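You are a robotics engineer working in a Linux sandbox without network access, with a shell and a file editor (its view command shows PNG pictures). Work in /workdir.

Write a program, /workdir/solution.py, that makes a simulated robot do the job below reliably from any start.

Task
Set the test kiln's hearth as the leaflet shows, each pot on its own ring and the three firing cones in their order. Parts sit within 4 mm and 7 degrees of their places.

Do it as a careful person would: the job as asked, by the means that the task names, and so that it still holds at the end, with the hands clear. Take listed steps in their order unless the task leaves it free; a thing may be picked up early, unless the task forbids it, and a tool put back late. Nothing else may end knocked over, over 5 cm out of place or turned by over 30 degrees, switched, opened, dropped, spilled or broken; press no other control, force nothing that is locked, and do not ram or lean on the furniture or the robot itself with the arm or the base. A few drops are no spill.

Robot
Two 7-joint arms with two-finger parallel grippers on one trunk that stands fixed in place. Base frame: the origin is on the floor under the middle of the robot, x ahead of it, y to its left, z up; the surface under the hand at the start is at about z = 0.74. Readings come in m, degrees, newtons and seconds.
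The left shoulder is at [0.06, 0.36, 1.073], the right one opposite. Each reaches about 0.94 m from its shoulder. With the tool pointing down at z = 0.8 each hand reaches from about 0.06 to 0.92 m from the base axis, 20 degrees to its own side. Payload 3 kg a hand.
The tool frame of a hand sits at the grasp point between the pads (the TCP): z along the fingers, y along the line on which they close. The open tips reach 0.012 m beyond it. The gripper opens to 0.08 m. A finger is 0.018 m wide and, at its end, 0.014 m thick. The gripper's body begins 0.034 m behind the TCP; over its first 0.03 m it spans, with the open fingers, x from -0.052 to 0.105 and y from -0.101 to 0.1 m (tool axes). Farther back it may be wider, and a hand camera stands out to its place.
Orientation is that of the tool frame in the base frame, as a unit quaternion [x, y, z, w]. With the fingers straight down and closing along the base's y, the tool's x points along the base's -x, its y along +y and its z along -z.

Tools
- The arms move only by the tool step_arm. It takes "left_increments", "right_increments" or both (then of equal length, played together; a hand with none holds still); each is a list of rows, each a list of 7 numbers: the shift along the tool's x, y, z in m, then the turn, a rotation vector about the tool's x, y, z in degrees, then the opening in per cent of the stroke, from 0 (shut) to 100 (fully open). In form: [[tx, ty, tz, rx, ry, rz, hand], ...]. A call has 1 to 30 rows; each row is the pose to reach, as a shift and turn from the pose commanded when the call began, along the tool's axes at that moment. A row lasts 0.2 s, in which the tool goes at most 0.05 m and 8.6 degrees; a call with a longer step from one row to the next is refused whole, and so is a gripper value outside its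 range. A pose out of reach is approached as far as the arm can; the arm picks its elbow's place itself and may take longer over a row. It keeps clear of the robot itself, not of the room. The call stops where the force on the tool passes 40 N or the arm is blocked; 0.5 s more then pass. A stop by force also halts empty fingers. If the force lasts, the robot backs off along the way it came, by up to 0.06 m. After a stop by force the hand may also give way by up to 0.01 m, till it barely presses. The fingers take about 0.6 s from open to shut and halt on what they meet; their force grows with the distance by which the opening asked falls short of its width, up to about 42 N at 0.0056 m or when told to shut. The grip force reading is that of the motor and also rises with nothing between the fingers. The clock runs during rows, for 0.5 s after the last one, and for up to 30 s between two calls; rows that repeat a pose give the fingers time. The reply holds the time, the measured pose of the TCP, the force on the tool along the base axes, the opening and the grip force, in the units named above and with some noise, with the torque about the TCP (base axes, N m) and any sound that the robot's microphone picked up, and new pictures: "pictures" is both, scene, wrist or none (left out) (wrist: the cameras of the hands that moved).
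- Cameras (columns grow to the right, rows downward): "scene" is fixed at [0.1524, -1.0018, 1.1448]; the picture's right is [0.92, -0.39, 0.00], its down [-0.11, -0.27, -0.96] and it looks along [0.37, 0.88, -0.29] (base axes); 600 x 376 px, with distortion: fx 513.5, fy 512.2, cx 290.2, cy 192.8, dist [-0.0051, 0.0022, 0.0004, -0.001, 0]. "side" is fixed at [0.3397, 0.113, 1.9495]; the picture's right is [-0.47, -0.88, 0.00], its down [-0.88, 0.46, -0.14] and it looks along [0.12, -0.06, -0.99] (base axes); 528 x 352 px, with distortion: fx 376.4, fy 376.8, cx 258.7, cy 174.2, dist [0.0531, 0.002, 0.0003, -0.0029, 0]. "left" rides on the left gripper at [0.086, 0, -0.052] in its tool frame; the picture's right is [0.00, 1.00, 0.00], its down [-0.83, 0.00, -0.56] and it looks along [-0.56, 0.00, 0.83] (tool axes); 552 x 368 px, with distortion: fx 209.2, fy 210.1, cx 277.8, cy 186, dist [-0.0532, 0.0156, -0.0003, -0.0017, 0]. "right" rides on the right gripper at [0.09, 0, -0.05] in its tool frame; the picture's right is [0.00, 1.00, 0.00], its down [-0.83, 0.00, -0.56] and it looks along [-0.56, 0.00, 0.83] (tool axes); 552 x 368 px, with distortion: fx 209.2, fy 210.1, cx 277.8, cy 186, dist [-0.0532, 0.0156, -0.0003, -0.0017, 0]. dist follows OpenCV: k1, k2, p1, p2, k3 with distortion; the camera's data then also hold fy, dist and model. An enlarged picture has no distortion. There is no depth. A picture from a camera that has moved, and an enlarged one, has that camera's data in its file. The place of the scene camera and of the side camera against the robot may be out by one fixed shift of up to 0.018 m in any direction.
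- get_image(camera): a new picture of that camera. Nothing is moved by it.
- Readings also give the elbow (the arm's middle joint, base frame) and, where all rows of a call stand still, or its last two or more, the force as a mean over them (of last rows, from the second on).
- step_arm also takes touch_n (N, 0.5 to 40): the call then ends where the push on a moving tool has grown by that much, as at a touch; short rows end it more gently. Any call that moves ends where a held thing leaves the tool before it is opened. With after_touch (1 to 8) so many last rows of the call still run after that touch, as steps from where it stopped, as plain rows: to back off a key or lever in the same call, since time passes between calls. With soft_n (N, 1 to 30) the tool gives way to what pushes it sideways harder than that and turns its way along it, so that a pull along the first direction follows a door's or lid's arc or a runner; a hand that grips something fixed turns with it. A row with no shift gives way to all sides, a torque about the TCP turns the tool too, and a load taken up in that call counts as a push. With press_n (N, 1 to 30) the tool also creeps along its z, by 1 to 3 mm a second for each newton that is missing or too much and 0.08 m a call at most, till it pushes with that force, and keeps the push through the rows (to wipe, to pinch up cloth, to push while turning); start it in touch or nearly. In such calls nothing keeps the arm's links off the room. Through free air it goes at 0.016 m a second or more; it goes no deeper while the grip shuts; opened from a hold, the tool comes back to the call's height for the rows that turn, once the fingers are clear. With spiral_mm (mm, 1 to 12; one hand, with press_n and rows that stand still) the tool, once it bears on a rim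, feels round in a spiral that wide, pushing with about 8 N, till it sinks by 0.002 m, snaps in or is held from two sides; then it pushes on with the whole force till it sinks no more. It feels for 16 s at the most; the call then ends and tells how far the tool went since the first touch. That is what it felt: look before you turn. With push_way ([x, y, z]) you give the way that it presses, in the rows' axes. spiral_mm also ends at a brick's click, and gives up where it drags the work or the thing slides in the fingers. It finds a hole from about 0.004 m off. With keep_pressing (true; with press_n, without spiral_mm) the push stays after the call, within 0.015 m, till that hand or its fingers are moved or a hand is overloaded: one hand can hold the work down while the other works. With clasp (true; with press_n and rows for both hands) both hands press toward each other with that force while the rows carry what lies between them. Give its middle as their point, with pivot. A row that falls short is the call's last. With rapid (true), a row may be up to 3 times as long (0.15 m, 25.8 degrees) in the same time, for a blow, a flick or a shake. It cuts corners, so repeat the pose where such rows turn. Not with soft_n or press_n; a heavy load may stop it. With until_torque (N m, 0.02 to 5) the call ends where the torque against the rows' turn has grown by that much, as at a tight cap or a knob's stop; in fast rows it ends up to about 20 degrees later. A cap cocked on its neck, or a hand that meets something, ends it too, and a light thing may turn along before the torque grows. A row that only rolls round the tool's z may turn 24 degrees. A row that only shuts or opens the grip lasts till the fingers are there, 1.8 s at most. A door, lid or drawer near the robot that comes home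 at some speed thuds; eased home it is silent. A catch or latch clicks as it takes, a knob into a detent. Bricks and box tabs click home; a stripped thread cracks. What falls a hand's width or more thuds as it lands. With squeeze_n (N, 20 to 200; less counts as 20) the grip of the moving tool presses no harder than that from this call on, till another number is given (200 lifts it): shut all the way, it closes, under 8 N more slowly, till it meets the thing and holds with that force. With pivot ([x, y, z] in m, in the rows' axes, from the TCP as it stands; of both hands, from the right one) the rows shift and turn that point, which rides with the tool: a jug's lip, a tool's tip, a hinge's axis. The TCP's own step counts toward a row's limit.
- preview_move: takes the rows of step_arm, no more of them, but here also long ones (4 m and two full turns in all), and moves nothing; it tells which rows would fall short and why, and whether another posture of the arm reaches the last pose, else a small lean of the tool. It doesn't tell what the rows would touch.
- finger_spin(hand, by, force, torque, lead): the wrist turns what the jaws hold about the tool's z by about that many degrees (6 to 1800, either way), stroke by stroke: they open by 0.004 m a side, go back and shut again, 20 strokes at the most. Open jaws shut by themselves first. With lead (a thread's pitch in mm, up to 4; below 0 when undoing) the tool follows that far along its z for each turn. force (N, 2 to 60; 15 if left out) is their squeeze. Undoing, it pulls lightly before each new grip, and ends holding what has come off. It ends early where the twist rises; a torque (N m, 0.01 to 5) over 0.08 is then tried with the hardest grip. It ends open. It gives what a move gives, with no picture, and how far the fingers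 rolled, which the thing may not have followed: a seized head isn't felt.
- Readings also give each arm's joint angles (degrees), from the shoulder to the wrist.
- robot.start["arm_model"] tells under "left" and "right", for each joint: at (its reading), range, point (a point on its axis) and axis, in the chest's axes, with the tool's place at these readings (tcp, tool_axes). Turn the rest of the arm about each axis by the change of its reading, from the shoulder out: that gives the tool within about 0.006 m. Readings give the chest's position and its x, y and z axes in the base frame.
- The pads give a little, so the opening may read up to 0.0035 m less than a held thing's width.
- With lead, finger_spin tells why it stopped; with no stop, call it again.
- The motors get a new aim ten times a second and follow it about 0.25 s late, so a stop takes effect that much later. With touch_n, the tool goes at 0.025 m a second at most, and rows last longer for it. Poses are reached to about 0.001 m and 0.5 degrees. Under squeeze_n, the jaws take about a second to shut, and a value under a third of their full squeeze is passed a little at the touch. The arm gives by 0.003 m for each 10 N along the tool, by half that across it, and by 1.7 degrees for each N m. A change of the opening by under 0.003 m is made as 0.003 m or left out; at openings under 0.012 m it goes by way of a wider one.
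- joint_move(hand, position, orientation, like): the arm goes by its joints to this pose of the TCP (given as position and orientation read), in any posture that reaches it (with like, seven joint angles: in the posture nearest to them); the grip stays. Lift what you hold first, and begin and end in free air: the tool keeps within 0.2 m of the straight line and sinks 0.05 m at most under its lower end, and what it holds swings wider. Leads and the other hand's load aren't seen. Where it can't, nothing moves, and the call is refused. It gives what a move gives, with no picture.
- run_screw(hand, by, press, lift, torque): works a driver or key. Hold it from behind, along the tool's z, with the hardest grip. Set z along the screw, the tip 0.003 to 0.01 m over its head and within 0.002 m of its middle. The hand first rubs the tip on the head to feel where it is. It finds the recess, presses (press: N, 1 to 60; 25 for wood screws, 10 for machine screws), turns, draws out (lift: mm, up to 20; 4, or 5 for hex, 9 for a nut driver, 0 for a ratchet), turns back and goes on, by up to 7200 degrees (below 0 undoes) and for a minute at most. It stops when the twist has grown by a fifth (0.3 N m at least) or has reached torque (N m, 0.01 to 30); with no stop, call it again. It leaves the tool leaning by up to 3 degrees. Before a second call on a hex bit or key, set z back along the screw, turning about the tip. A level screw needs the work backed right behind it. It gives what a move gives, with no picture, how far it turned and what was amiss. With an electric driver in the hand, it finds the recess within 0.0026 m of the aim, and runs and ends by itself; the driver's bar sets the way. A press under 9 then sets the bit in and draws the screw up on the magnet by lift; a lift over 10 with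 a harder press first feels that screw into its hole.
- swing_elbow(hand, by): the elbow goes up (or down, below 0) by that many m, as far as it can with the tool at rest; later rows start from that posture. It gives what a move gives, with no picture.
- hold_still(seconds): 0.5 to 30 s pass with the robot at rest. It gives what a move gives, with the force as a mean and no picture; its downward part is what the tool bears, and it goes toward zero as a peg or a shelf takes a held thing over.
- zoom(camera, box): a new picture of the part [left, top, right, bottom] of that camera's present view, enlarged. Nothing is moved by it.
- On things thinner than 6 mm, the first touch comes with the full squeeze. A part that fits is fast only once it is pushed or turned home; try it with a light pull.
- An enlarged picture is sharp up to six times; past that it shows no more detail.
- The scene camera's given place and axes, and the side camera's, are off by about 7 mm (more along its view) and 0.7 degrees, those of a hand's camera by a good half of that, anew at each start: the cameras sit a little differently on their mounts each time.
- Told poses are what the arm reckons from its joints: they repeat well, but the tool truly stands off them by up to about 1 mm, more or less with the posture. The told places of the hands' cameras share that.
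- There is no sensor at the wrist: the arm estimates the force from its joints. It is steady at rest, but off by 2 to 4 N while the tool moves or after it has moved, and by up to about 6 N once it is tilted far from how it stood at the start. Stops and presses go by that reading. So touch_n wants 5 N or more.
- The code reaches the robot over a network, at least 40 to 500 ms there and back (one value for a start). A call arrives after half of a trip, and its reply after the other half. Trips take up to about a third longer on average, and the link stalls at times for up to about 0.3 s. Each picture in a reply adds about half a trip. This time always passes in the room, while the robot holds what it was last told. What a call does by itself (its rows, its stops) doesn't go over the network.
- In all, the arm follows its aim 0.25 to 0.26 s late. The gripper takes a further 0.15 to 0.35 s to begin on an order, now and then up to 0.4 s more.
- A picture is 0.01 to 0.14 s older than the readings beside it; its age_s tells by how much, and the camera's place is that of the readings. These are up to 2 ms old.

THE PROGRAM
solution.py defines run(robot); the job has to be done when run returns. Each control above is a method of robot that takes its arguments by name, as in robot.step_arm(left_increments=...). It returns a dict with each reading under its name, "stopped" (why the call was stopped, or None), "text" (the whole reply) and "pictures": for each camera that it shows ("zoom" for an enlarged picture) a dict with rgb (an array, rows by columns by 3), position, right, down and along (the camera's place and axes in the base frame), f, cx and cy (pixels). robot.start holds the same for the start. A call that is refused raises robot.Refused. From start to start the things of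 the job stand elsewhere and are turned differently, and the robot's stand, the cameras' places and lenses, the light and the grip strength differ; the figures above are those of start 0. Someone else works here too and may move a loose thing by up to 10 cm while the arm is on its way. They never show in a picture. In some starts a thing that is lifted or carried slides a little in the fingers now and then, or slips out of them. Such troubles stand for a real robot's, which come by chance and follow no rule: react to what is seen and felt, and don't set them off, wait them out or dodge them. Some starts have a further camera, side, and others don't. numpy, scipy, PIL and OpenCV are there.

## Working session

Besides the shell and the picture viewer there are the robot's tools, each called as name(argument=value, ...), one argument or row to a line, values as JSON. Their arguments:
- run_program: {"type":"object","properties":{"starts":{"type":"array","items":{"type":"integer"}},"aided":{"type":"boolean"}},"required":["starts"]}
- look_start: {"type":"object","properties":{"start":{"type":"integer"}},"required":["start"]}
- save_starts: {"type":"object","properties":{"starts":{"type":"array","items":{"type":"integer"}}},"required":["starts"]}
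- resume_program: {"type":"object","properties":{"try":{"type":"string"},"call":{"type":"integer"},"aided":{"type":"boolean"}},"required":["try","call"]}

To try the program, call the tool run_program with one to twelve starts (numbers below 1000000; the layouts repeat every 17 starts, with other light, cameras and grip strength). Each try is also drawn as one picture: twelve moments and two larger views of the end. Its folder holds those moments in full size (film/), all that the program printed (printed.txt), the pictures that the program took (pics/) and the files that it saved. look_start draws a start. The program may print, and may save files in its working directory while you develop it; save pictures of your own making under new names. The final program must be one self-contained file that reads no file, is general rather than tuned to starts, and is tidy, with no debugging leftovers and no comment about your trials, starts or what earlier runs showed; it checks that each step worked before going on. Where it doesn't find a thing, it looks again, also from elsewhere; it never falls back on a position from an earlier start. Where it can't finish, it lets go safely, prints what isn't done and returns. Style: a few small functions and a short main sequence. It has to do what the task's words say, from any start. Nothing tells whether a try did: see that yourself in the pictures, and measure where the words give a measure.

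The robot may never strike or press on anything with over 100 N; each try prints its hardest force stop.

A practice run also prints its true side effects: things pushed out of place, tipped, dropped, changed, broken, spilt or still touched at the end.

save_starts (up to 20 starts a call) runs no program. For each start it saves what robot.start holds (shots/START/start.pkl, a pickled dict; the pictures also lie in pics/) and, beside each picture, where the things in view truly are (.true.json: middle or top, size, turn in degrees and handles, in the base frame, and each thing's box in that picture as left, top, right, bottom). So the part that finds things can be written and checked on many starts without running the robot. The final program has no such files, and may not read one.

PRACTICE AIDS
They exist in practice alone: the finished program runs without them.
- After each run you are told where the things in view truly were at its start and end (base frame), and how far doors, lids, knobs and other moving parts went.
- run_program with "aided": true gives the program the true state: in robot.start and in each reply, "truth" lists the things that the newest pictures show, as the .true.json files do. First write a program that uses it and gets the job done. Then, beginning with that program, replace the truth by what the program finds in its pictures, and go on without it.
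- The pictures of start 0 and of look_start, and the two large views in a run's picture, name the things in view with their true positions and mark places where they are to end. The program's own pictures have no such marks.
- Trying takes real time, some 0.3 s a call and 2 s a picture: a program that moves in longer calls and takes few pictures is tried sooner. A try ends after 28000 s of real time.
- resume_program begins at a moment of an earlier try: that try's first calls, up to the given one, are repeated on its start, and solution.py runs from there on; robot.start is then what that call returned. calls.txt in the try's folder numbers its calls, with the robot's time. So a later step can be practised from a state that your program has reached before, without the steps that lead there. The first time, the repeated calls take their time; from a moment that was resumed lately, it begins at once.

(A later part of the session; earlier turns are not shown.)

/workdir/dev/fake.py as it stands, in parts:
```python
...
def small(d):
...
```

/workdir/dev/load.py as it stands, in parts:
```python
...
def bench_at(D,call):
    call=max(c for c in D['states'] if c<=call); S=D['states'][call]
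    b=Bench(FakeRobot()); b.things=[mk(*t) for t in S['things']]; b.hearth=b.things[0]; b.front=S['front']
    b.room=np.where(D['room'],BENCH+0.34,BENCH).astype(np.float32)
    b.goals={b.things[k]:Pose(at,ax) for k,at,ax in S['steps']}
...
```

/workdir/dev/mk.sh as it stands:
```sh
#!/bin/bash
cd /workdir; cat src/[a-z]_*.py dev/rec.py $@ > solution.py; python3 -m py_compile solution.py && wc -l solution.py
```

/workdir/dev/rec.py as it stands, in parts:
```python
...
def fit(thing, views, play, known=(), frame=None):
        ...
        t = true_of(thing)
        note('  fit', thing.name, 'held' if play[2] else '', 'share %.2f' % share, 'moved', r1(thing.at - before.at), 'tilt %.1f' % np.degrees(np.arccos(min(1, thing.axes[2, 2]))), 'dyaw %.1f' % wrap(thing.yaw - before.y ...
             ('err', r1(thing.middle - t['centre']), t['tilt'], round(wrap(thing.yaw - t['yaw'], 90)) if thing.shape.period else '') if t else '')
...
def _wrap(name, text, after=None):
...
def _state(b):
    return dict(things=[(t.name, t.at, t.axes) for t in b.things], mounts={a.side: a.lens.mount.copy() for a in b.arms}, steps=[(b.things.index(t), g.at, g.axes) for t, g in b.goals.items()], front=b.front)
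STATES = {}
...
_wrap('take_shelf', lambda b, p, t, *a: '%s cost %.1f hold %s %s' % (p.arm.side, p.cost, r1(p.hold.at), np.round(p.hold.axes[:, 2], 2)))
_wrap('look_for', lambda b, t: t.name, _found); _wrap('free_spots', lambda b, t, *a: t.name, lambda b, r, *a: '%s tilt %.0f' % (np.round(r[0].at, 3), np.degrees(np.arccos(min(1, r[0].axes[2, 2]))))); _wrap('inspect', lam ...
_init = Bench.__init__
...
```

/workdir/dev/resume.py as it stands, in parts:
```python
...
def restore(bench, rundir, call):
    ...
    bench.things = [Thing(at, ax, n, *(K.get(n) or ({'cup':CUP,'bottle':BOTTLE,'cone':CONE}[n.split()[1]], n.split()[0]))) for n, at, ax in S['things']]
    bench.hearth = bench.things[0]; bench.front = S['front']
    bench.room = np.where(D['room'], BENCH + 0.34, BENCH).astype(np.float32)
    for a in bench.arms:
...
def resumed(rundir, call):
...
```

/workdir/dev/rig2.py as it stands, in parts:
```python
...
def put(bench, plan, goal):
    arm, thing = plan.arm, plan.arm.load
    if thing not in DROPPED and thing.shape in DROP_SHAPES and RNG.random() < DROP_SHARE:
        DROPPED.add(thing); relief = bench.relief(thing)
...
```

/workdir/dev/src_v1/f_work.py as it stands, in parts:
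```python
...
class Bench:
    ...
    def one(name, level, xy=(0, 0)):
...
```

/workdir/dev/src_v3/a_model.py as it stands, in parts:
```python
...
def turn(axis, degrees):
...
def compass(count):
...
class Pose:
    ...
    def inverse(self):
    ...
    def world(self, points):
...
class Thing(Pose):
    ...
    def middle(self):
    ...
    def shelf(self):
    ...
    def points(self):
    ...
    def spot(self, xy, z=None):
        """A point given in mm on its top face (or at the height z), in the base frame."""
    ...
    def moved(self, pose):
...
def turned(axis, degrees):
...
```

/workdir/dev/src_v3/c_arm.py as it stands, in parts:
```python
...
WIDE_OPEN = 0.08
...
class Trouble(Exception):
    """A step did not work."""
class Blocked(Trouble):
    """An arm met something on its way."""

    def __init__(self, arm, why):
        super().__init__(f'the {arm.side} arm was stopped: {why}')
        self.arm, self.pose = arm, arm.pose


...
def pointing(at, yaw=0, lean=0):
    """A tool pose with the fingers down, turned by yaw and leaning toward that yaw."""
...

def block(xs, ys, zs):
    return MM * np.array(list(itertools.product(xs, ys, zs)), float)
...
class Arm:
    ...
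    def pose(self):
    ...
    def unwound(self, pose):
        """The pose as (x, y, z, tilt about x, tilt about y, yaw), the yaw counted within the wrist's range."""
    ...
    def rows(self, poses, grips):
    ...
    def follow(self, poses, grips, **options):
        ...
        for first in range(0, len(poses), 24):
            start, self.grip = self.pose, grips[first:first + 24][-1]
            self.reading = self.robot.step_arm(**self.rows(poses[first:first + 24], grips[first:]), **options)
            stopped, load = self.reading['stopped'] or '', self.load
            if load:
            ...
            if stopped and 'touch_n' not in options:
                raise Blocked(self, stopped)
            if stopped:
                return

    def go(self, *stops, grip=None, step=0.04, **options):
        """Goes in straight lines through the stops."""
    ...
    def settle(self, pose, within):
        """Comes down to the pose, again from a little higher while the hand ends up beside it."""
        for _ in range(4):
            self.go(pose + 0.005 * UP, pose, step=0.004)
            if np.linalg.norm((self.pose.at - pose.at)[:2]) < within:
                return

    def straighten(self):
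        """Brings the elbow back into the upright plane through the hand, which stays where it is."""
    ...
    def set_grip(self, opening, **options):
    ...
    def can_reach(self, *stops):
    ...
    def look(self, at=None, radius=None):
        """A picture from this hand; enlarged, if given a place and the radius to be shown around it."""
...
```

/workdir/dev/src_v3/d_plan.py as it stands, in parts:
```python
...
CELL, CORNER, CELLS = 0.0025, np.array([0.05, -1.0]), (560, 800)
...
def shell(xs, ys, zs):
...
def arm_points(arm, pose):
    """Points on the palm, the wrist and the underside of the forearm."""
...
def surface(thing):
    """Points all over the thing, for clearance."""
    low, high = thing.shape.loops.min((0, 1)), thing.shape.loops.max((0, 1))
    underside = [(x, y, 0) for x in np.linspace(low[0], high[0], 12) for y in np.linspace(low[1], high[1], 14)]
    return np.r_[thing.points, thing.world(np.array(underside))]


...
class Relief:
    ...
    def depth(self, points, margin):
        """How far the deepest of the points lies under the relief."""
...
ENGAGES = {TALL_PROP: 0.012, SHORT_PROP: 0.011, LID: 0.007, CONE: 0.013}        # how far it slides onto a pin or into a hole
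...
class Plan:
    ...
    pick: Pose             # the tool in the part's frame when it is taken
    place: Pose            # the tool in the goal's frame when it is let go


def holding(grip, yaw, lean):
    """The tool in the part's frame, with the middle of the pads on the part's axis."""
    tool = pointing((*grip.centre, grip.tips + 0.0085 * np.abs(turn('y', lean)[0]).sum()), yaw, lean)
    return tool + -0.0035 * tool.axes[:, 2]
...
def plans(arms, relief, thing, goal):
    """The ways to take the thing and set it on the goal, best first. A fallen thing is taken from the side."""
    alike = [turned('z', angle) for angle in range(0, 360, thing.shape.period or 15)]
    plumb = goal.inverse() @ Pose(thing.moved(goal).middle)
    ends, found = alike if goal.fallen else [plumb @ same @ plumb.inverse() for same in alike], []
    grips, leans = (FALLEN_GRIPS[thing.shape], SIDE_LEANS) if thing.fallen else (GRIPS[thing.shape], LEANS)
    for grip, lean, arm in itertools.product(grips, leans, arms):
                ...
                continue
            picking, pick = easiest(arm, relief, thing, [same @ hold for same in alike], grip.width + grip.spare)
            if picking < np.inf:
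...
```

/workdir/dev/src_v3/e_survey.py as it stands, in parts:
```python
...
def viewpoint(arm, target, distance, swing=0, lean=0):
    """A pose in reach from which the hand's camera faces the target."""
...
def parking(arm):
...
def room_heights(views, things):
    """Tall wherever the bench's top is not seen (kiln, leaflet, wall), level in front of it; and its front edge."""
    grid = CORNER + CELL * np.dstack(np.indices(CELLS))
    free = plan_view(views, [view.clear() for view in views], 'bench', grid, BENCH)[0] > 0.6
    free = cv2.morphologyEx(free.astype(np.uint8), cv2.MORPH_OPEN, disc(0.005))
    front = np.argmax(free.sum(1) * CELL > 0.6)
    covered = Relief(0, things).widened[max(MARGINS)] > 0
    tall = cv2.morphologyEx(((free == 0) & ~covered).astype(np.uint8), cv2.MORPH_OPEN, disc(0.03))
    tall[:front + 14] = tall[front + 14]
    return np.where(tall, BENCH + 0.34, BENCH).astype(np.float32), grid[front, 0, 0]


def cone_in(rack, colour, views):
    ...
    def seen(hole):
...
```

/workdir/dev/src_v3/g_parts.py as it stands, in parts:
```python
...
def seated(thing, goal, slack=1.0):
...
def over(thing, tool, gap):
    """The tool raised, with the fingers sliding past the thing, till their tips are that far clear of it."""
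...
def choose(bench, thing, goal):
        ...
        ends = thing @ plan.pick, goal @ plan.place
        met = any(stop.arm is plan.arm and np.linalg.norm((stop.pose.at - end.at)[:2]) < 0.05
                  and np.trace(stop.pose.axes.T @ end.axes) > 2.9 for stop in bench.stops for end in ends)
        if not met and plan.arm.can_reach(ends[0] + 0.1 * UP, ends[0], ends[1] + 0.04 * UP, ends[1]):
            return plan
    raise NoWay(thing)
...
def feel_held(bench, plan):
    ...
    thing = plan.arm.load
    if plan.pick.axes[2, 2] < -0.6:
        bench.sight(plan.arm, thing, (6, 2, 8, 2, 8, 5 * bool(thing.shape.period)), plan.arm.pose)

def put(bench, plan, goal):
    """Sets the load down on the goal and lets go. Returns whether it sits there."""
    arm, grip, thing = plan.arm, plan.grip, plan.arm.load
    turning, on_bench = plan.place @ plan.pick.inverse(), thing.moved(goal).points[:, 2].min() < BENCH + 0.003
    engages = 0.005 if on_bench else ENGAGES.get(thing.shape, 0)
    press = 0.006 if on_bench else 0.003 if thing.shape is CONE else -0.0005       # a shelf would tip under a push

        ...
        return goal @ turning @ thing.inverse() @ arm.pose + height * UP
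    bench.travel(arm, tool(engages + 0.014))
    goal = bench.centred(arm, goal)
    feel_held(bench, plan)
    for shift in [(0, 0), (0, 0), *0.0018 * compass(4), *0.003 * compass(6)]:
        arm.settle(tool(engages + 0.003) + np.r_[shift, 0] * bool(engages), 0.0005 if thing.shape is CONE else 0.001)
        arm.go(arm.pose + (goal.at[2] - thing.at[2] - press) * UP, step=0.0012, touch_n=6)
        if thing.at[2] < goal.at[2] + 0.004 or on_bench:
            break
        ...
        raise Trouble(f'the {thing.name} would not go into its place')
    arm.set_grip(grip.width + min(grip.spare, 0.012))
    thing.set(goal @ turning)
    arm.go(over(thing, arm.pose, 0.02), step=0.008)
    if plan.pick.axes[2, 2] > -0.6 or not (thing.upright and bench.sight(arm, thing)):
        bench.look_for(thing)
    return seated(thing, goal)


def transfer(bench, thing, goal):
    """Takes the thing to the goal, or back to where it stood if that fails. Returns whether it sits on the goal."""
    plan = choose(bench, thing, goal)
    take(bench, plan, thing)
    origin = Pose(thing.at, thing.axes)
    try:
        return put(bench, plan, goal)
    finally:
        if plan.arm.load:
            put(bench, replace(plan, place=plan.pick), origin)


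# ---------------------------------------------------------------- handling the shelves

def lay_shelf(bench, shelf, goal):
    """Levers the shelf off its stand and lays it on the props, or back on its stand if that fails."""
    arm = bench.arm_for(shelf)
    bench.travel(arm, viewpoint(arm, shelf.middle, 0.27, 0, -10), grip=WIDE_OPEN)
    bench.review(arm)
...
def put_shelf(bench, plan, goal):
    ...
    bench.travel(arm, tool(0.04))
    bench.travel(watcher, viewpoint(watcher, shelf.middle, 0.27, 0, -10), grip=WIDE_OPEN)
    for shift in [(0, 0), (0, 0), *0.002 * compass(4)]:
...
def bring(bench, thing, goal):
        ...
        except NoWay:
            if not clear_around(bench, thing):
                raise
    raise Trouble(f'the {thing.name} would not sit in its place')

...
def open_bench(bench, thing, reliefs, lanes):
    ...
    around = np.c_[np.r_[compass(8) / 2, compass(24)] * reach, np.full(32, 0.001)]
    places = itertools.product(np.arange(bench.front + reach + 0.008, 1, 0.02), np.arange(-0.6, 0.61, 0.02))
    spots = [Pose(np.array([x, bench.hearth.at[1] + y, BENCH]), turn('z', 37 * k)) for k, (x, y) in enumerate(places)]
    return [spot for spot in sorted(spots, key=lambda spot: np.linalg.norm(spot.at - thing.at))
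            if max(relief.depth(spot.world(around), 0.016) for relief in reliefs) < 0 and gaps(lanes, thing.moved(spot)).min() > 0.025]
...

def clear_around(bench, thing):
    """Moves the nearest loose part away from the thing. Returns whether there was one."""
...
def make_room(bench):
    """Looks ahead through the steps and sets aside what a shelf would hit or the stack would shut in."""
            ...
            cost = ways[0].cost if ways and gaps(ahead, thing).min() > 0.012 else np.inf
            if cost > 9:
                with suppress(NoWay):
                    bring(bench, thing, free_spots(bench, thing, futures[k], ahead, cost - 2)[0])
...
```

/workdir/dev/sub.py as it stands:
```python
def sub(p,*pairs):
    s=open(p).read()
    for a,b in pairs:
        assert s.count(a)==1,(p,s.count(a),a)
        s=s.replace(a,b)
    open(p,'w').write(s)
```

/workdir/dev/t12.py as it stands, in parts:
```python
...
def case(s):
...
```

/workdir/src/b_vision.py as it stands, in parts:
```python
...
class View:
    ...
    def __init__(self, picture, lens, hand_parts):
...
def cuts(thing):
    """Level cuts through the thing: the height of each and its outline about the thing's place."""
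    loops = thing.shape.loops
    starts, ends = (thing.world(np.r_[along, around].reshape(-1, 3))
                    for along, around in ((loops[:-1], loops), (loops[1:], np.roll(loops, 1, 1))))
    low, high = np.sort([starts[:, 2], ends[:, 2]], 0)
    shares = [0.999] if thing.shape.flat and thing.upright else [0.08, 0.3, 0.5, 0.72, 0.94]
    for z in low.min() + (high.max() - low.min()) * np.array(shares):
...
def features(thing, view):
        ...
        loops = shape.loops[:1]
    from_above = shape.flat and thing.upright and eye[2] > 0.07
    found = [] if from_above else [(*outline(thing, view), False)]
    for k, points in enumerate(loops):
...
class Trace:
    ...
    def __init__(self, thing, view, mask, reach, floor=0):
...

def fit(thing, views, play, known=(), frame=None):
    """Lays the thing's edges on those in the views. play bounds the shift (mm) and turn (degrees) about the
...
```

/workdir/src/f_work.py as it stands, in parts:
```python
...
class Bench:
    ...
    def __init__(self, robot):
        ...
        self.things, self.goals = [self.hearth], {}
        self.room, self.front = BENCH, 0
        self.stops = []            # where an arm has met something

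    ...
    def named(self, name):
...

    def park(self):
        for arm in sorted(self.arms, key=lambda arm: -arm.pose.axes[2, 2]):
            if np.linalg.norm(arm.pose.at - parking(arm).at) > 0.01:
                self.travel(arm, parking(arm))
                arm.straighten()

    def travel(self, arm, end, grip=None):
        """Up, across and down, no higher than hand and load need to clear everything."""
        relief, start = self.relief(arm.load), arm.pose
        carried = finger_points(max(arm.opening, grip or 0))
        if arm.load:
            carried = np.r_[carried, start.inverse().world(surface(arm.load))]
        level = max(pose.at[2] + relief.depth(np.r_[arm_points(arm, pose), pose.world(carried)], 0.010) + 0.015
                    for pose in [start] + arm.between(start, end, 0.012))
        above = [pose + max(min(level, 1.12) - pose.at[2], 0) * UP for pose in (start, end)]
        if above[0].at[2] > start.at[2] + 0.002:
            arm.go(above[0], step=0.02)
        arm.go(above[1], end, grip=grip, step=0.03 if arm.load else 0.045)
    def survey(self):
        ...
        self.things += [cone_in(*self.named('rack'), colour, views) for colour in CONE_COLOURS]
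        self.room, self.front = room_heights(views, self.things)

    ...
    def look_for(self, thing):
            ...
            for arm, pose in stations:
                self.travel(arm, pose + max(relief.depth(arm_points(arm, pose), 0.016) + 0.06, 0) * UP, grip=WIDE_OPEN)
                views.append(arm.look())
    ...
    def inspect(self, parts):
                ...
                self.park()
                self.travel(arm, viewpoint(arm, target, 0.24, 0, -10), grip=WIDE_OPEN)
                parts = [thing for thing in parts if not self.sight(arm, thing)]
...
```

View /tmp/m.png

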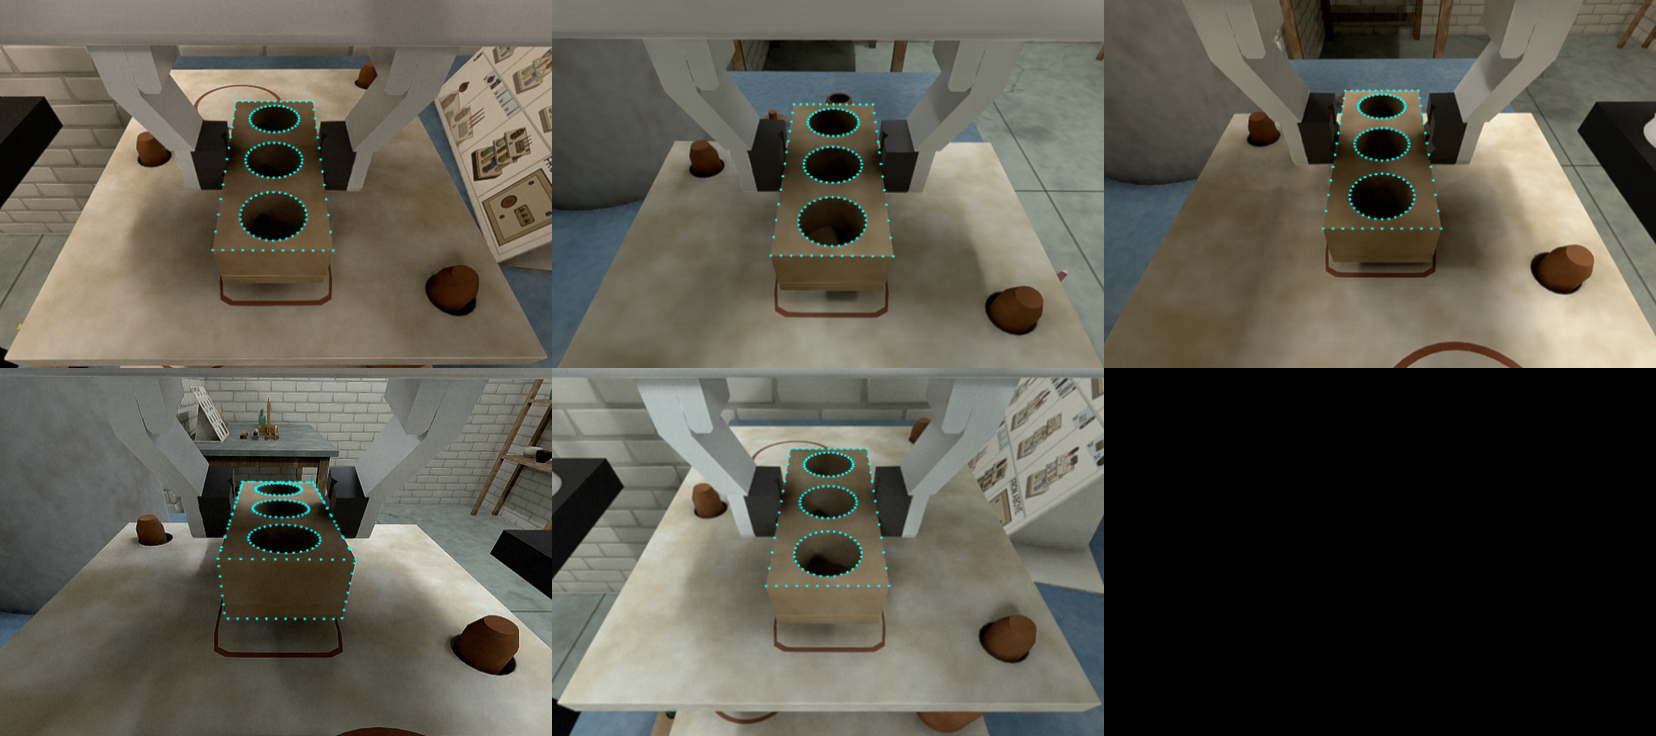

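```bash
cd /workdir/dev && python3 - <<'E'
from sub import sub
sub('/workdir/src/b_vision.py',("eye[2] > 0.07\n","eye[2] > 0.085\n"))
sub('/workdir/src/c_arm.py',
('''    def __init__(self, arm, why):
        super().__init__(f'the {arm.side} arm was stopped: {why}')
        self.arm, self.pose = arm, arm.pose
''','''    def __init__(self, arm, pose, how):
        super().__init__(f'the {arm.side} arm {how}')
        self.arm, self.pose = arm, pose


class OutOfReach(Blocked):
    """An arm's joints don't take it to a pose."""
'''),
('''            start, self.grip = self.pose, grips[first:first + 24][-1]
            self.reading = self.robot.step_arm(**self.rows(poses[first:first + 24], grips[first:]), **options)
''','''            start, rows, self.grip = self.pose, poses[first:first + 24], grips[first:first + 24][-1]
            self.reading = self.robot.step_arm(**self.rows(rows, grips[first:]), **options)
'''),
('''                raise Blocked(self, stopped)
            if stopped:
                return
''','''                raise Blocked(self, self.pose, 'was ' + stopped)
            if stopped:
                return
            if not alike(self.pose, rows[-1], 0.015, 6):
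                raise OutOfReach(self, poses[-1], 'fell short')
'''),
('''            self.go(pose + 0.005 * UP, pose, step=0.004)
            if np.linalg.norm((self.pose.at - pose.at)[:2]) < within:
''','''            self.go(pose + 0.005 * UP, pose, step=0.004, touch_n=7)
            if self.reading['stopped'] or np.linalg.norm((self.pose.at - pose.at)[:2]) < within:
'''),
('''def block(xs, ys, zs):''','''def alike(one, other, metres, degrees):
    return np.linalg.norm(one.at - other.at) < metres and np.trace(one.axes.T @ other.axes) > 1 + 2 * np.cos(np.radians(degrees))


def block(xs, ys, zs):'''))
sub('/workdir/src/d_plan.py',
('''    alike = [turned('z', angle) for angle in range(0, 360, thing.shape.period or 15)]
''','''    rolls = [turned('z', angle) for angle in range(0, 360, thing.shape.period or 15)]
'''),
('''    ends, found = alike if goal.fallen else [plumb @ same @ plumb.inverse() for same in alike], []
''','''    ends, found = rolls if goal.fallen else [plumb @ roll @ plumb.inverse() for roll in rolls], []
'''),
('''[same @ hold for same in alike]''','''[roll @ hold for roll in rolls]'''))
sub('/workdir/src/e_survey.py',
('''    """Tall wherever the bench's top is not seen (kiln, leaflet, wall), level in front of it; and its front edge."""
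''','''    """Tall wherever the bench's top is not seen (kiln, leaflet, wall), but level beyond its open front and right
    edges; and the corner where these meet."""
'''),
('''    front = np.argmax(free.sum(1) * CELL > 0.6)
''','''    front, right = np.argmax(free.sum(1) * CELL > 0.6), np.argmax(free.sum(0) * CELL > 0.2)
'''),
('''    tall[:front + 14] = tall[front + 14]
    return np.where(tall, BENCH + 0.34, BENCH).astype(np.float32), grid[front, 0, 0]
''','''    tall[:front + 14] = tall[front + 14]
    tall[:, :right + 14] = tall[:, [right + 14]]
    return np.where(tall, BENCH + 0.34, BENCH).astype(np.float32), grid[front, right]
'''))
sub('/workdir/src/f_work.py',
("self.room, self.front = BENCH, 0\n","self.room, self.corner = BENCH, CORNER\n"),
("self.room, self.front = room_heights","self.room, self.corner = room_heights"),
("""self.stops = []            # where an arm has met something""","""self.stops = []            # where an arm has met something or fallen short"""),
('''    def park(self):
        for arm in sorted(self.arms, key=lambda arm: -arm.pose.axes[2, 2]):
            if np.linalg.norm(arm.pose.at - parking(arm).at) > 0.01:
                self.travel(arm, parking(arm))
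                arm.straighten()
''','''    def park(self):
        """Takes both hands out of the way; one that still holds something first lowers it till it rests."""
        for arm in sorted(self.arms, key=lambda arm: -arm.pose.axes[2, 2]):
            if arm.load:
                arm.go(arm.pose + (BENCH - arm.load.points[:, 2].min() - 0.005) * UP, step=0.005, touch_n=6)
                arm.set_grip(min(arm.opening + 0.012, WIDE_OPEN))
            if np.linalg.norm(arm.pose.at - parking(arm).at) > 0.01:
                with suppress(OutOfReach):
                    self.travel(arm, parking(arm))
                arm.straighten()

    def face(self, arm, pose):
        """Brings an open hand as near as it gets to a pose from which it is to look."""
        with suppress(OutOfReach):
            self.travel(arm, pose, grip=WIDE_OPEN)
'''),
('''        if above[0].at[2] > start.at[2] + 0.002:
''','''        if arm.load and not arm.can_reach(*above, end):
            raise OutOfReach(arm, end, 'would fall short')
        if above[0].at[2] > start.at[2] + 0.002:
'''),
("self.travel(arm, pose + max(relief.depth(arm_points(arm, pose), 0.016) + 0.06, 0) * UP, grip=WIDE_OPEN)","self.face(arm, pose + max(relief.depth(arm_points(arm, pose), 0.016) + 0.06, 0) * UP)"),
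("self.travel(arm, viewpoint(arm, target, 0.24, 0, -10), grip=WIDE_OPEN)","self.face(arm, viewpoint(arm, target, 0.24, 0, -10))"))
sub('/workdir/src/g_parts.py',
('''        met = any(stop.arm is plan.arm and np.linalg.norm((stop.pose.at - end.at)[:2]) < 0.05
                  and np.trace(stop.pose.axes.T @ end.axes) > 2.9 for stop in bench.stops for end in ends)
        if not met and plan.arm.can_reach(ends[0] + 0.1 * UP, ends[0], ends[1] + 0.04 * UP, ends[1]):
''','''        met = any(stop.arm is plan.arm and alike(stop.pose, end, 0.08, 18) for stop in bench.stops for end in ends)
        if not met and plan.arm.can_reach(*(end + rise * UP for end in ends for rise in (0.08, 0, 0.08))):
'''),
('''    engages = 0.005 if on_bench else ENGAGES.get(thing.shape, 0)
''','''    engages, hover = (0, 0.03) if on_bench else (ENGAGES.get(thing.shape, 0), 0.014)
'''),
("bench.travel(arm, tool(engages + 0.014))","bench.travel(arm, tool(engages + hover))"),
("for shift in [(0, 0), (0, 0), *0.0018 * compass(4), *0.003 * compass(6)]:\n        arm.settle(tool(engages + 0.003) + np.r_[shift, 0] * bool(engages),",
 "for attempt, shift in enumerate([(0, 0), (0, 0), *0.0018 * compass(4), *0.003 * compass(6)]):\n        arm.settle(tool(engages + 0.003) + np.r_[shift, 0],"),
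("if thing.at[2] < goal.at[2] + 0.004 or on_bench:","if thing.at[2] < goal.at[2] + 0.004 or (attempt and not engages):"),
('''    arm.set_grip(grip.width + min(grip.spare, 0.012))
    thing.set(goal @ turning)
    arm.go(over(thing, arm.pose, 0.02), step=0.008)
    if plan.pick.axes[2, 2] > -0.6 or not (thing.upright and bench.sight(arm, thing)):
        bench.look_for(thing)
    return seated(thing, goal)
''','''    thing.set(goal @ turning)
    if not let_go(bench, plan, thing):
        bench.look_for(thing)
    return seated(thing, goal)


def let_go(bench, plan, thing):
    """Opens the fingers and lifts them off; a part that clings to a pad is set down again.
    Returns whether the part is then seen standing there."""
    arm, low = plan.arm, plan.arm.pose
    for wider in (0, 0.008, 0.016):
        arm.set_grip(plan.grip.width + min(plan.grip.spare, 0.012) + wider)
        arm.go(over(thing, low, 0.02), step=0.008)
        if plan.sideways or not thing.upright:
            return False
        if bench.sight(arm, thing):
            return True
        if not bench.sight(arm, thing.moved(thing + (arm.pose.at - low.at)), (6, 12, 8, 12, 12, 0), arm.pose):
            return False
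        arm.go(low + -0.003 * UP, step=0.005, touch_n=6)
    raise Trouble(f'the {thing.name} clings to the fingers')
'''),
("    arm, grip, thing = plan.arm, plan.grip, plan.arm.load\n","    arm, thing = plan.arm, plan.arm.load\n"),
("    if plan.pick.axes[2, 2] < -0.6:\n","    if not plan.sideways:\n"),
("    bench.travel(arm, viewpoint(arm, shelf.middle, 0.27, 0, -10), grip=WIDE_OPEN)","    bench.face(arm, viewpoint(arm, shelf.middle, 0.27, 0, -10))"),
("    bench.travel(watcher, viewpoint(watcher, shelf.middle, 0.27, 0, -10), grip=WIDE_OPEN)","    bench.face(watcher, viewpoint(watcher, shelf.middle, 0.27, 0, -10))"),
('''    places = itertools.product(np.arange(bench.front + reach + 0.008, 1, 0.02), np.arange(-0.6, 0.61, 0.02))
    spots = [Pose(np.array([x, bench.hearth.at[1] + y, BENCH]), turn('z', 37 * k)) for k, (x, y) in enumerate(places)]
''','''    places = itertools.product(np.arange(bench.corner[0] + reach + 0.008, 1, 0.02), np.arange(bench.corner[1] + 0.1, 0.7, 0.02))
    spots = [Pose(np.array([x, y, BENCH]), turn('z', 37 * k)) for k, (x, y) in enumerate(places)]
'''),
('''def clear_around(bench, thing):''','''def tugs(bench, thing):
    """The ways to slide a part a little, under the shut finger tips, to where it can be taken: cost, arm, tool, shift."""
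    relief, top = bench.relief(thing), np.r_[thing.middle[:2], thing.points[:, 2].max()]
    tools = [pointing(top, yaw, lean) @ Pose(-0.012 * UP) for yaw in range(0, 360, 15) for lean in (0, -15, 15, 30)]
    for shift in np.c_[np.r_[0.02 * compass(12), 0.04 * compass(12)], np.zeros(24)]:
        end = thing.moved(thing + shift)
        free = max(relief.depth(surface(thing) + share * shift + 0.002 * UP, 0.003) for share in (0.5, 1)) < 0
        if free and (end.middle[:2] > bench.corner + 0.03).all():
            for onward, arm, tool in itertools.product(plans(bench.arms, relief, end, end)[:1], bench.arms, tools):
                cost = max(relief.cost(arm, tool + share * shift, 0) for share in (0, 0.5, 1)) + 8 * (1 + tool.axes[2, 2])
                yield onward.cost / 2 + cost + 50 * np.linalg.norm(shift), arm, tool, shift


def tug(bench, thing):
    """Slides a low part out of a tight spot. Returns whether there was a way."""
    for cost, arm, tool, shift in sorted(tugs(bench, thing), key=lambda way: way[0])[:8]:
        if cost < np.inf and arm.can_reach(tool + 0.08 * UP, tool, tool + shift):
            bench.travel(arm, tool + 0.05 * UP, grip=0)
            arm.go(tool + -0.004 * UP, step=0.004, touch_n=6)
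            arm.go(arm.pose + shift, step=0.002, press_n=9)
            thing.set(thing + shift)
            arm.go(arm.pose + 0.03 * UP, step=0.005)
            bench.look_for(thing)
            return True
    return False


def clear_around(bench, thing):'''))
sub('/workdir/src/d_plan.py',
('''    place: Pose            # the tool in the goal's frame when it is let go
''','''    place: Pose            # the tool in the goal's frame when it is let go

    @property
    def sideways(self):
        return self.pick.axes[2, 2] > -0.6
'''))
sub('/workdir/dev/rec.py',("front=b.front","corner=b.corner"),("_wrap('clear_around', lambda b, t: t.name)","_wrap('clear_around', lambda b, t: t.name); _wrap('tug', lambda b, t: '%s %s' % (t.name, np.round(t.middle, 3)), lambda b, r, t: r)"),
("'held' if play[2] else ''","'held' if play and play[2] else ''"),("def fit(thing, views, play, known=(), frame=None):","def fit(thing, views, play=None, known=(), frame=None):"))
# older logs: derive the corner
OLD='''
def corner_of(S, room):
    if 'corner' in S: return S['corner'], room
    room = room.copy(); i = int((S['front'] + 0.1 - CORNER[0]) / CELL); j = np.argmax(~room[i]); room[:, :j + 14] = room[:, [j + 14]]
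    return np.array([S['front'], CORNER[1] + j * CELL]), room
'''
open('/workdir/dev/load.py','a').write(OLD); open('/workdir/dev/resume.py','a').write(OLD)
sub('/workdir/dev/load.py',("b.front=S['front']\n    b.room=np.where(D['room'],","b.corner,room=corner_of(S,D['room']); b.front=b.corner[0]\n    b.room=np.where(room,"))
sub('/workdir/dev/resume.py',("bench.front = S['front']\n    bench.room = np.where(D['room'],","bench.corner, room = corner_of(S, D['room'])\n    bench.room = np.where(room,"))
sub('/workdir/dev/sum.py',("'clear_around',","'clear_around','tug',"))
E
cat > t13.py <<'E'
from t12 import *
def show(b,t):
    t0=time.time(); W=sorted((w for w in tugs(b,t) if w[0]<np.inf),key=lambda w:w[0]); seen=set(); s=''
    for c,a,tool,sh in W:
        k=tuple(np.round(sh,3))
        if k not in seen and len(seen)<3: seen.add(k); s+=' | c%.1f %s %s along %.0f across %.0f'%(c,a.side[0],np.round(a.unwound(tool)[3:]),1000*sh@t.axes[:,2],1000*np.linalg.norm(np.cross(sh,t.axes[:,2])))
    print(t.name,np.round(b.corner,2),len(plans(b.arms,b.relief(t),t,t)),s,round(time.time()-t0),flush=True)
b=bench_at(small('/workdir/runs/024_start108'),0); show(b,b.named('cone holder')[0])
b=bench_at(small('/workdir/runs/024_start113'),0); show(b,b.named('cone holder')[0])
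D=pickle.load(open('/workdir/runs/024_start205/log.pkl','rb')); b=bench_at(D,400); t=b.named('jar')[0]; print(len(plans(b.arms,b.relief(t),t,t)))
for s in '1_2 1_12 1_14 1_18 2_10 2_14 2_15 2_21 2_23 2_24 2_26'.split(): print(s,end=' '); show(*case(s))
E
OMP_NUM_THREADS=1 timeout 550 python3 t13.py
```

```text
cone holder [ 0.52 -0.7 ] 0  | c12.3 r [  0.  -0. 105.] along 0 across 20 | c15.1 r [  0.  -0. 105.] along 0 across 20 1
cone holder [ 0.48 -0.75] 5  | c4.8 l [   0.   -0. -180.] along 0 across 40 | c6.1 l [   0.   -0. -180.] along 0 across 40 | c6.3 l [   0.   -0. -195.] along 0 across 40 2
5
1_2 short prop [ 0.52 -0.7 ] 0  1
1_12 yellow cup [ 0.38 -0.75] 0  0
1_14 black bottle [ 0.43 -0.7 ] 0  | c8.5 r [  4. -14.  15.] along -36 across 17 | c9.3 r [  0. -30.  -0.] along -23 across 33 1
1_18 white cup [ 0.38 -0.75] 0  0
2_10 short prop [ 0.48 -0.7 ] 0  1
2_14 tall prop [ 0.38 -0.7 ] 0  3
2_15 tall prop [ 0.38 -0.7 ] 0  3
2_21 tall prop [ 0.38 -0.7 ] 0  | c11.3 l [  -0.  -15. -180.] along 1 across 40 | c11.7 l [   4.  -14. -165.] along -19 across 35 | c12.5 l [  -0.  -15. -180.] along 35 across 19 3
2_23 red cup [ 0.38 -0.75] 0  0
2_24 yellow cup [ 0.33 -0.65] 0  0
2_26 yellow cup [ 0.43 -0.7 ] 0  0
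```

```bash
cd /workdir/dev && python3 - <<'E'
from sub import sub
sub('/workdir/src/d_plan.py',
('''    low, high = thing.shape.loops.min((0, 1)), thing.shape.loops.max((0, 1))
    underside = [(x, y, 0) for x in np.linspace(low[0], high[0], 12) for y in np.linspace(low[1], high[1], 14)]
    return np.r_[thing.points, thing.world(np.array(underside))]
''','''    loops = thing.shape.loops
    if thing.shape.flat:
        return thing.world(shell(*np.linspace(loops.min((0, 1)), loops.max((0, 1)), 12).T / MM))
    return thing.world(np.linspace(loops[:-1, ::3], loops[1:, ::3], 7).reshape(-1, 3))
'''))
E
OMP_NUM_THREADS=1 timeout 550 python3 t13.py
```

```text
cone holder [ 0.52 -0.7 ] 0  | c12.3 r [  0.  -0. 105.] along 0 across 20 | c15.1 r [  0.  -0. 105.] along 0 across 20 1
cone holder [ 0.48 -0.75] 5  | c4.8 l [   0.   -0. -180.] along 0 across 40 | c6.1 l [   0.   -0. -180.] along 0 across 40 | c6.3 l [   0.   -0. -195.] along 0 across 40 2
5
1_2 short prop [ 0.52 -0.7 ] 0  1
1_12 yellow cup [ 0.38 -0.75] 0  | c2.7 r [ 0. -0. 60.] along -21 across 34 | c3.3 r [ 0. -0. 60.] along -34 across 20 | c5.0 r [ 0. -0. 60.] along -2 across 40 2
1_14 black bottle [ 0.43 -0.7 ] 0  | c8.5 r [  4. -14.  15.] along -36 across 17 | c9.3 r [  0. -30.  -0.] along -23 across 33 1
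1_18 white cup [ 0.38 -0.75] 0  | c2.2 r [ 0. -0. 45.] along -26 across 30 | c3.3 r [ 0. -0. 45.] along -8 across 39 | c3.5 r [ 0. -0. 45.] along -37 across 15 2
2_10 short prop [ 0.48 -0.7 ] 0  1
2_14 tall prop [ 0.38 -0.7 ] 0  2
2_15 tall prop [ 0.38 -0.7 ] 0  3
2_21 tall prop [ 0.38 -0.7 ] 0  | c11.3 l [  -0.  -15. -180.] along 1 across 40 | c11.7 l [   4.  -14. -165.] along -19 across 35 | c12.5 l [  -0.  -15. -180.] along 35 across 19 3
2_23 red cup [ 0.38 -0.75] 0  0
2_24 yellow cup [ 0.33 -0.65] 0  | c6.7 r [15. -0. 90.] along -30 across 26 | c7.9 r [15. -0. 90.] along -38 across 11 | c8.4 r [15. -0. 90.] along -15 across 13 2
2_26 yellow cup [ 0.43 -0.7 ] 0  | c2.0 r [ 0. -0. 60.] along -19 across 35 | c3.0 r [ 0. -0. 60.] along -33 across 22 | c3.5 r [ 0. -0. 60.] along 1 across 40 2
```

```bash
cd /workdir/dev && python3 - <<'E'
from sub import sub
sub('/workdir/src/g_parts.py',
("""            if not clear_around(bench, thing):
                raise
""","""            if not (tug(bench, thing) or clear_around(bench, thing)):
                raise
"""),
('''def tug(bench, thing):
    """Slides a low part out of a tight spot. Returns whether there was a way."""
''','''def wedged(bench, thing):
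    return not any(plan.cost < 18 for plan in plans(bench.arms, bench.relief(thing), thing, thing))


def tug(bench, thing):
    """Slides a low part that is wedged out into the open. Returns whether it did."""
    if not (thing.fallen or thing.shape is HOLDER) or not wedged(bench, thing):
        return False
    bench.park()
'''),
('''            if cost > 9:
''','''            for _ in range(0 if ways else 3):
                if wedged(bench, thing) and not tug(bench, thing):
                    clear_around(bench, thing)
            if cost > 9:
'''))
E
cat > /tmp/x.py <<'E'
resumed('024_start108', 46)
def set_level(bench, parts):
    make_room(bench); raise Trouble('end of the test')
E
cd /workdir; python3 -c "
import pickle; print(sorted(pickle.load(open('runs/024_start108/log.pkl','rb'))['states'])[:4], sorted(pickle.load(open('runs/024_start205/log.pkl','rb'))['states'])[:4])"; sh dev/mk.sh dev/resume.py /tmp/x.py
```

```text
[46, 80, 98, 116] [48, 64, 95, 111]
1652 solution.py
```

resume_program(
  try="024_start108",
  call=46,
  aided=true,
)

```text
start 108: the program ran to its end; ended at 135 s after 8 calls; force stops 0; side effects: none; picture: runs/026_start108/film.png
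truly, at the start (base frame, m): tall kiln prop middle [0.614, 0.165, 0.793], turned -26.0 degrees; tall kiln prop middle [0.569, 0.102, 0.793], turned 98.0 degrees; tall kiln prop middle [0.767, 0.336, 0.793], turned -85.0 degrees; green bud bottle middle [0.893, -0.408, 0.778], turned -15.0 degrees; black bud bottle middle [0.823, -0.521, 0.778], turned -131.0 degrees; blue bud bottle middle [0.714, -0.28, 0.778], turned 125.0 degrees; three-ring kiln shelf middle [0.895, 0.228, 0.779], turned -90.0 degrees; short kiln prop middle [0.552, 0.188, 0.779], turned 45.0 degrees; short kiln prop middle [0.685, 0.192, 0.779], turned -8.0 degrees; short kiln prop middle [0.546, -0.024, 0.779], turned 55.0 degrees; white sake cup middle [0.72, -0.402, 0.763], turned -97.0 degrees; red sake cup middle [0.609, -0.175, 0.763], turned -95.0 degrees; yellow sake cup middle [0.596, -0.277, 0.763], turned -64.0 degrees; top kiln shelf middle [0.856, -0.251, 0.779], turned -95.0 degrees; brown salt jar middle [0.719, -0.492, 0.759], turned -156.0 degrees; salt jar lid middle [0.809, -0.399, 0.753], turned -171.0 degrees
truly, at the end (base frame, m): tall kiln prop middle [0.614, 0.165, 0.793], turned -26.0 degrees; tall kiln prop middle [0.569, 0.102, 0.793], turned 98.0 degrees; tall kiln prop middle [0.767, 0.336, 0.793], turned -85.0 degrees; green bud bottle middle [0.893, -0.408, 0.778], turned -15.0 degrees; black bud bottle middle [0.823, -0.521, 0.778], turned -131.0 degrees; blue bud bottle middle [0.714, -0.28, 0.778], turned 125.0 degrees; three-ring kiln shelf middle [0.895, 0.228, 0.779], turned -90.0 degrees; short kiln prop middle [0.552, 0.188, 0.779], turned 45.0 degrees; short kiln prop middle [0.685, 0.192, 0.779], turned -8.0 degrees; short kiln prop middle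 [0.546, -0.024, 0.779], turned 55.0 degrees; white sake cup middle [0.72, -0.402, 0.763], turned -97.0 degrees; red sake cup middle [0.609, -0.175, 0.763], turned -95.0 degrees; yellow sake cup middle [0.596, -0.277, 0.763], turned -64.0 degrees; top kiln shelf middle [0.856, -0.251, 0.779], turned -95.0 degrees; brown salt jar middle [0.719, -0.492, 0.759], turned -156.0 degrees; salt jar lid middle [0.809, -0.399, 0.753], turned -171.0 degrees
Stopped because the right arm fell short. Not set: tall prop, tall prop, tall prop, black bottle, green bottle, blue bottle, three-ring shelf, short prop, short prop, short prop, red cup, white cup, yellow cup, top shelf, cone holder, jar, lid, pink cone, yellow cone, green cone
```

```bash
cd /workdir; ls; ls runs | tail; cat runs/026_start108/trace.txt | head -80; cat runs/026_start108/joints.txt | head -40; wc -l src/*
```

```text
__pycache__
dev
pics
runs
shots
solution.py
src
start0
024_start201
024_start202
024_start203
024_start204
024_start205
024_start206
024_start207
024_start208
025_start205
026_start108
2 free_spots red cup
2   !! NoWay no way was found to take the red cup to its place
2 tug cone holder [0.656 0.07  0.749]
6   !! OutOfReach the right arm fell short
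7    OFF right [0.2, -5.2, -6.8] 0.4 at [0.656 0.056 0.832] stretch 0.638 [20.4, 50.0, 18.3, 82.3, -18.3, 50.6, -60.6]
8 end elbow y 0.35 hearth [0.78500074 0.00104955 0.74001265] cpu 39 real 56
4 right [0.6569, 0.07, 0.8208] [22, 53, 18, 78, -18, 52, -60] [0.3272, -0.2218, 1.2] [-0.3, 0.6, 0.9] 0.0
5 right [0.655, 0.0704, 0.7668] [23, 59, 17, 76, -19, 48, -59] [0.336, -0.215, 1.17] [-0.7, -0.2, 1.1] 0.0
6 right [0.6548, 0.0553, 0.7521] [22, 59, 17, 78, -20, 46, -60] [0.3388, -0.2211, 1.1701] [-1.6, 8.1, 9.8] 0.0
7 right [0.655, 0.0501, 0.8257] [20, 50, 18, 82, -18, 51, -61] [0.325, -0.2342, 1.2158] [-0.2, 1.0, -1.3] 0.0
8 right [0.4507, -0.4216, 1.0793] [-10, -27, 1, 145, 0, 62, -9] [-0.0101, -0.347, 1.392] [0.0, 0.9, -1.8] 0.0
  195 src/a_model.py
  307 src/b_vision.py
  184 src/c_arm.py
  223 src/d_plan.py
  100 src/e_survey.py
  151 src/f_work.py
  354 src/g_parts.py
   13 src/z_main.py
 1527 total
```

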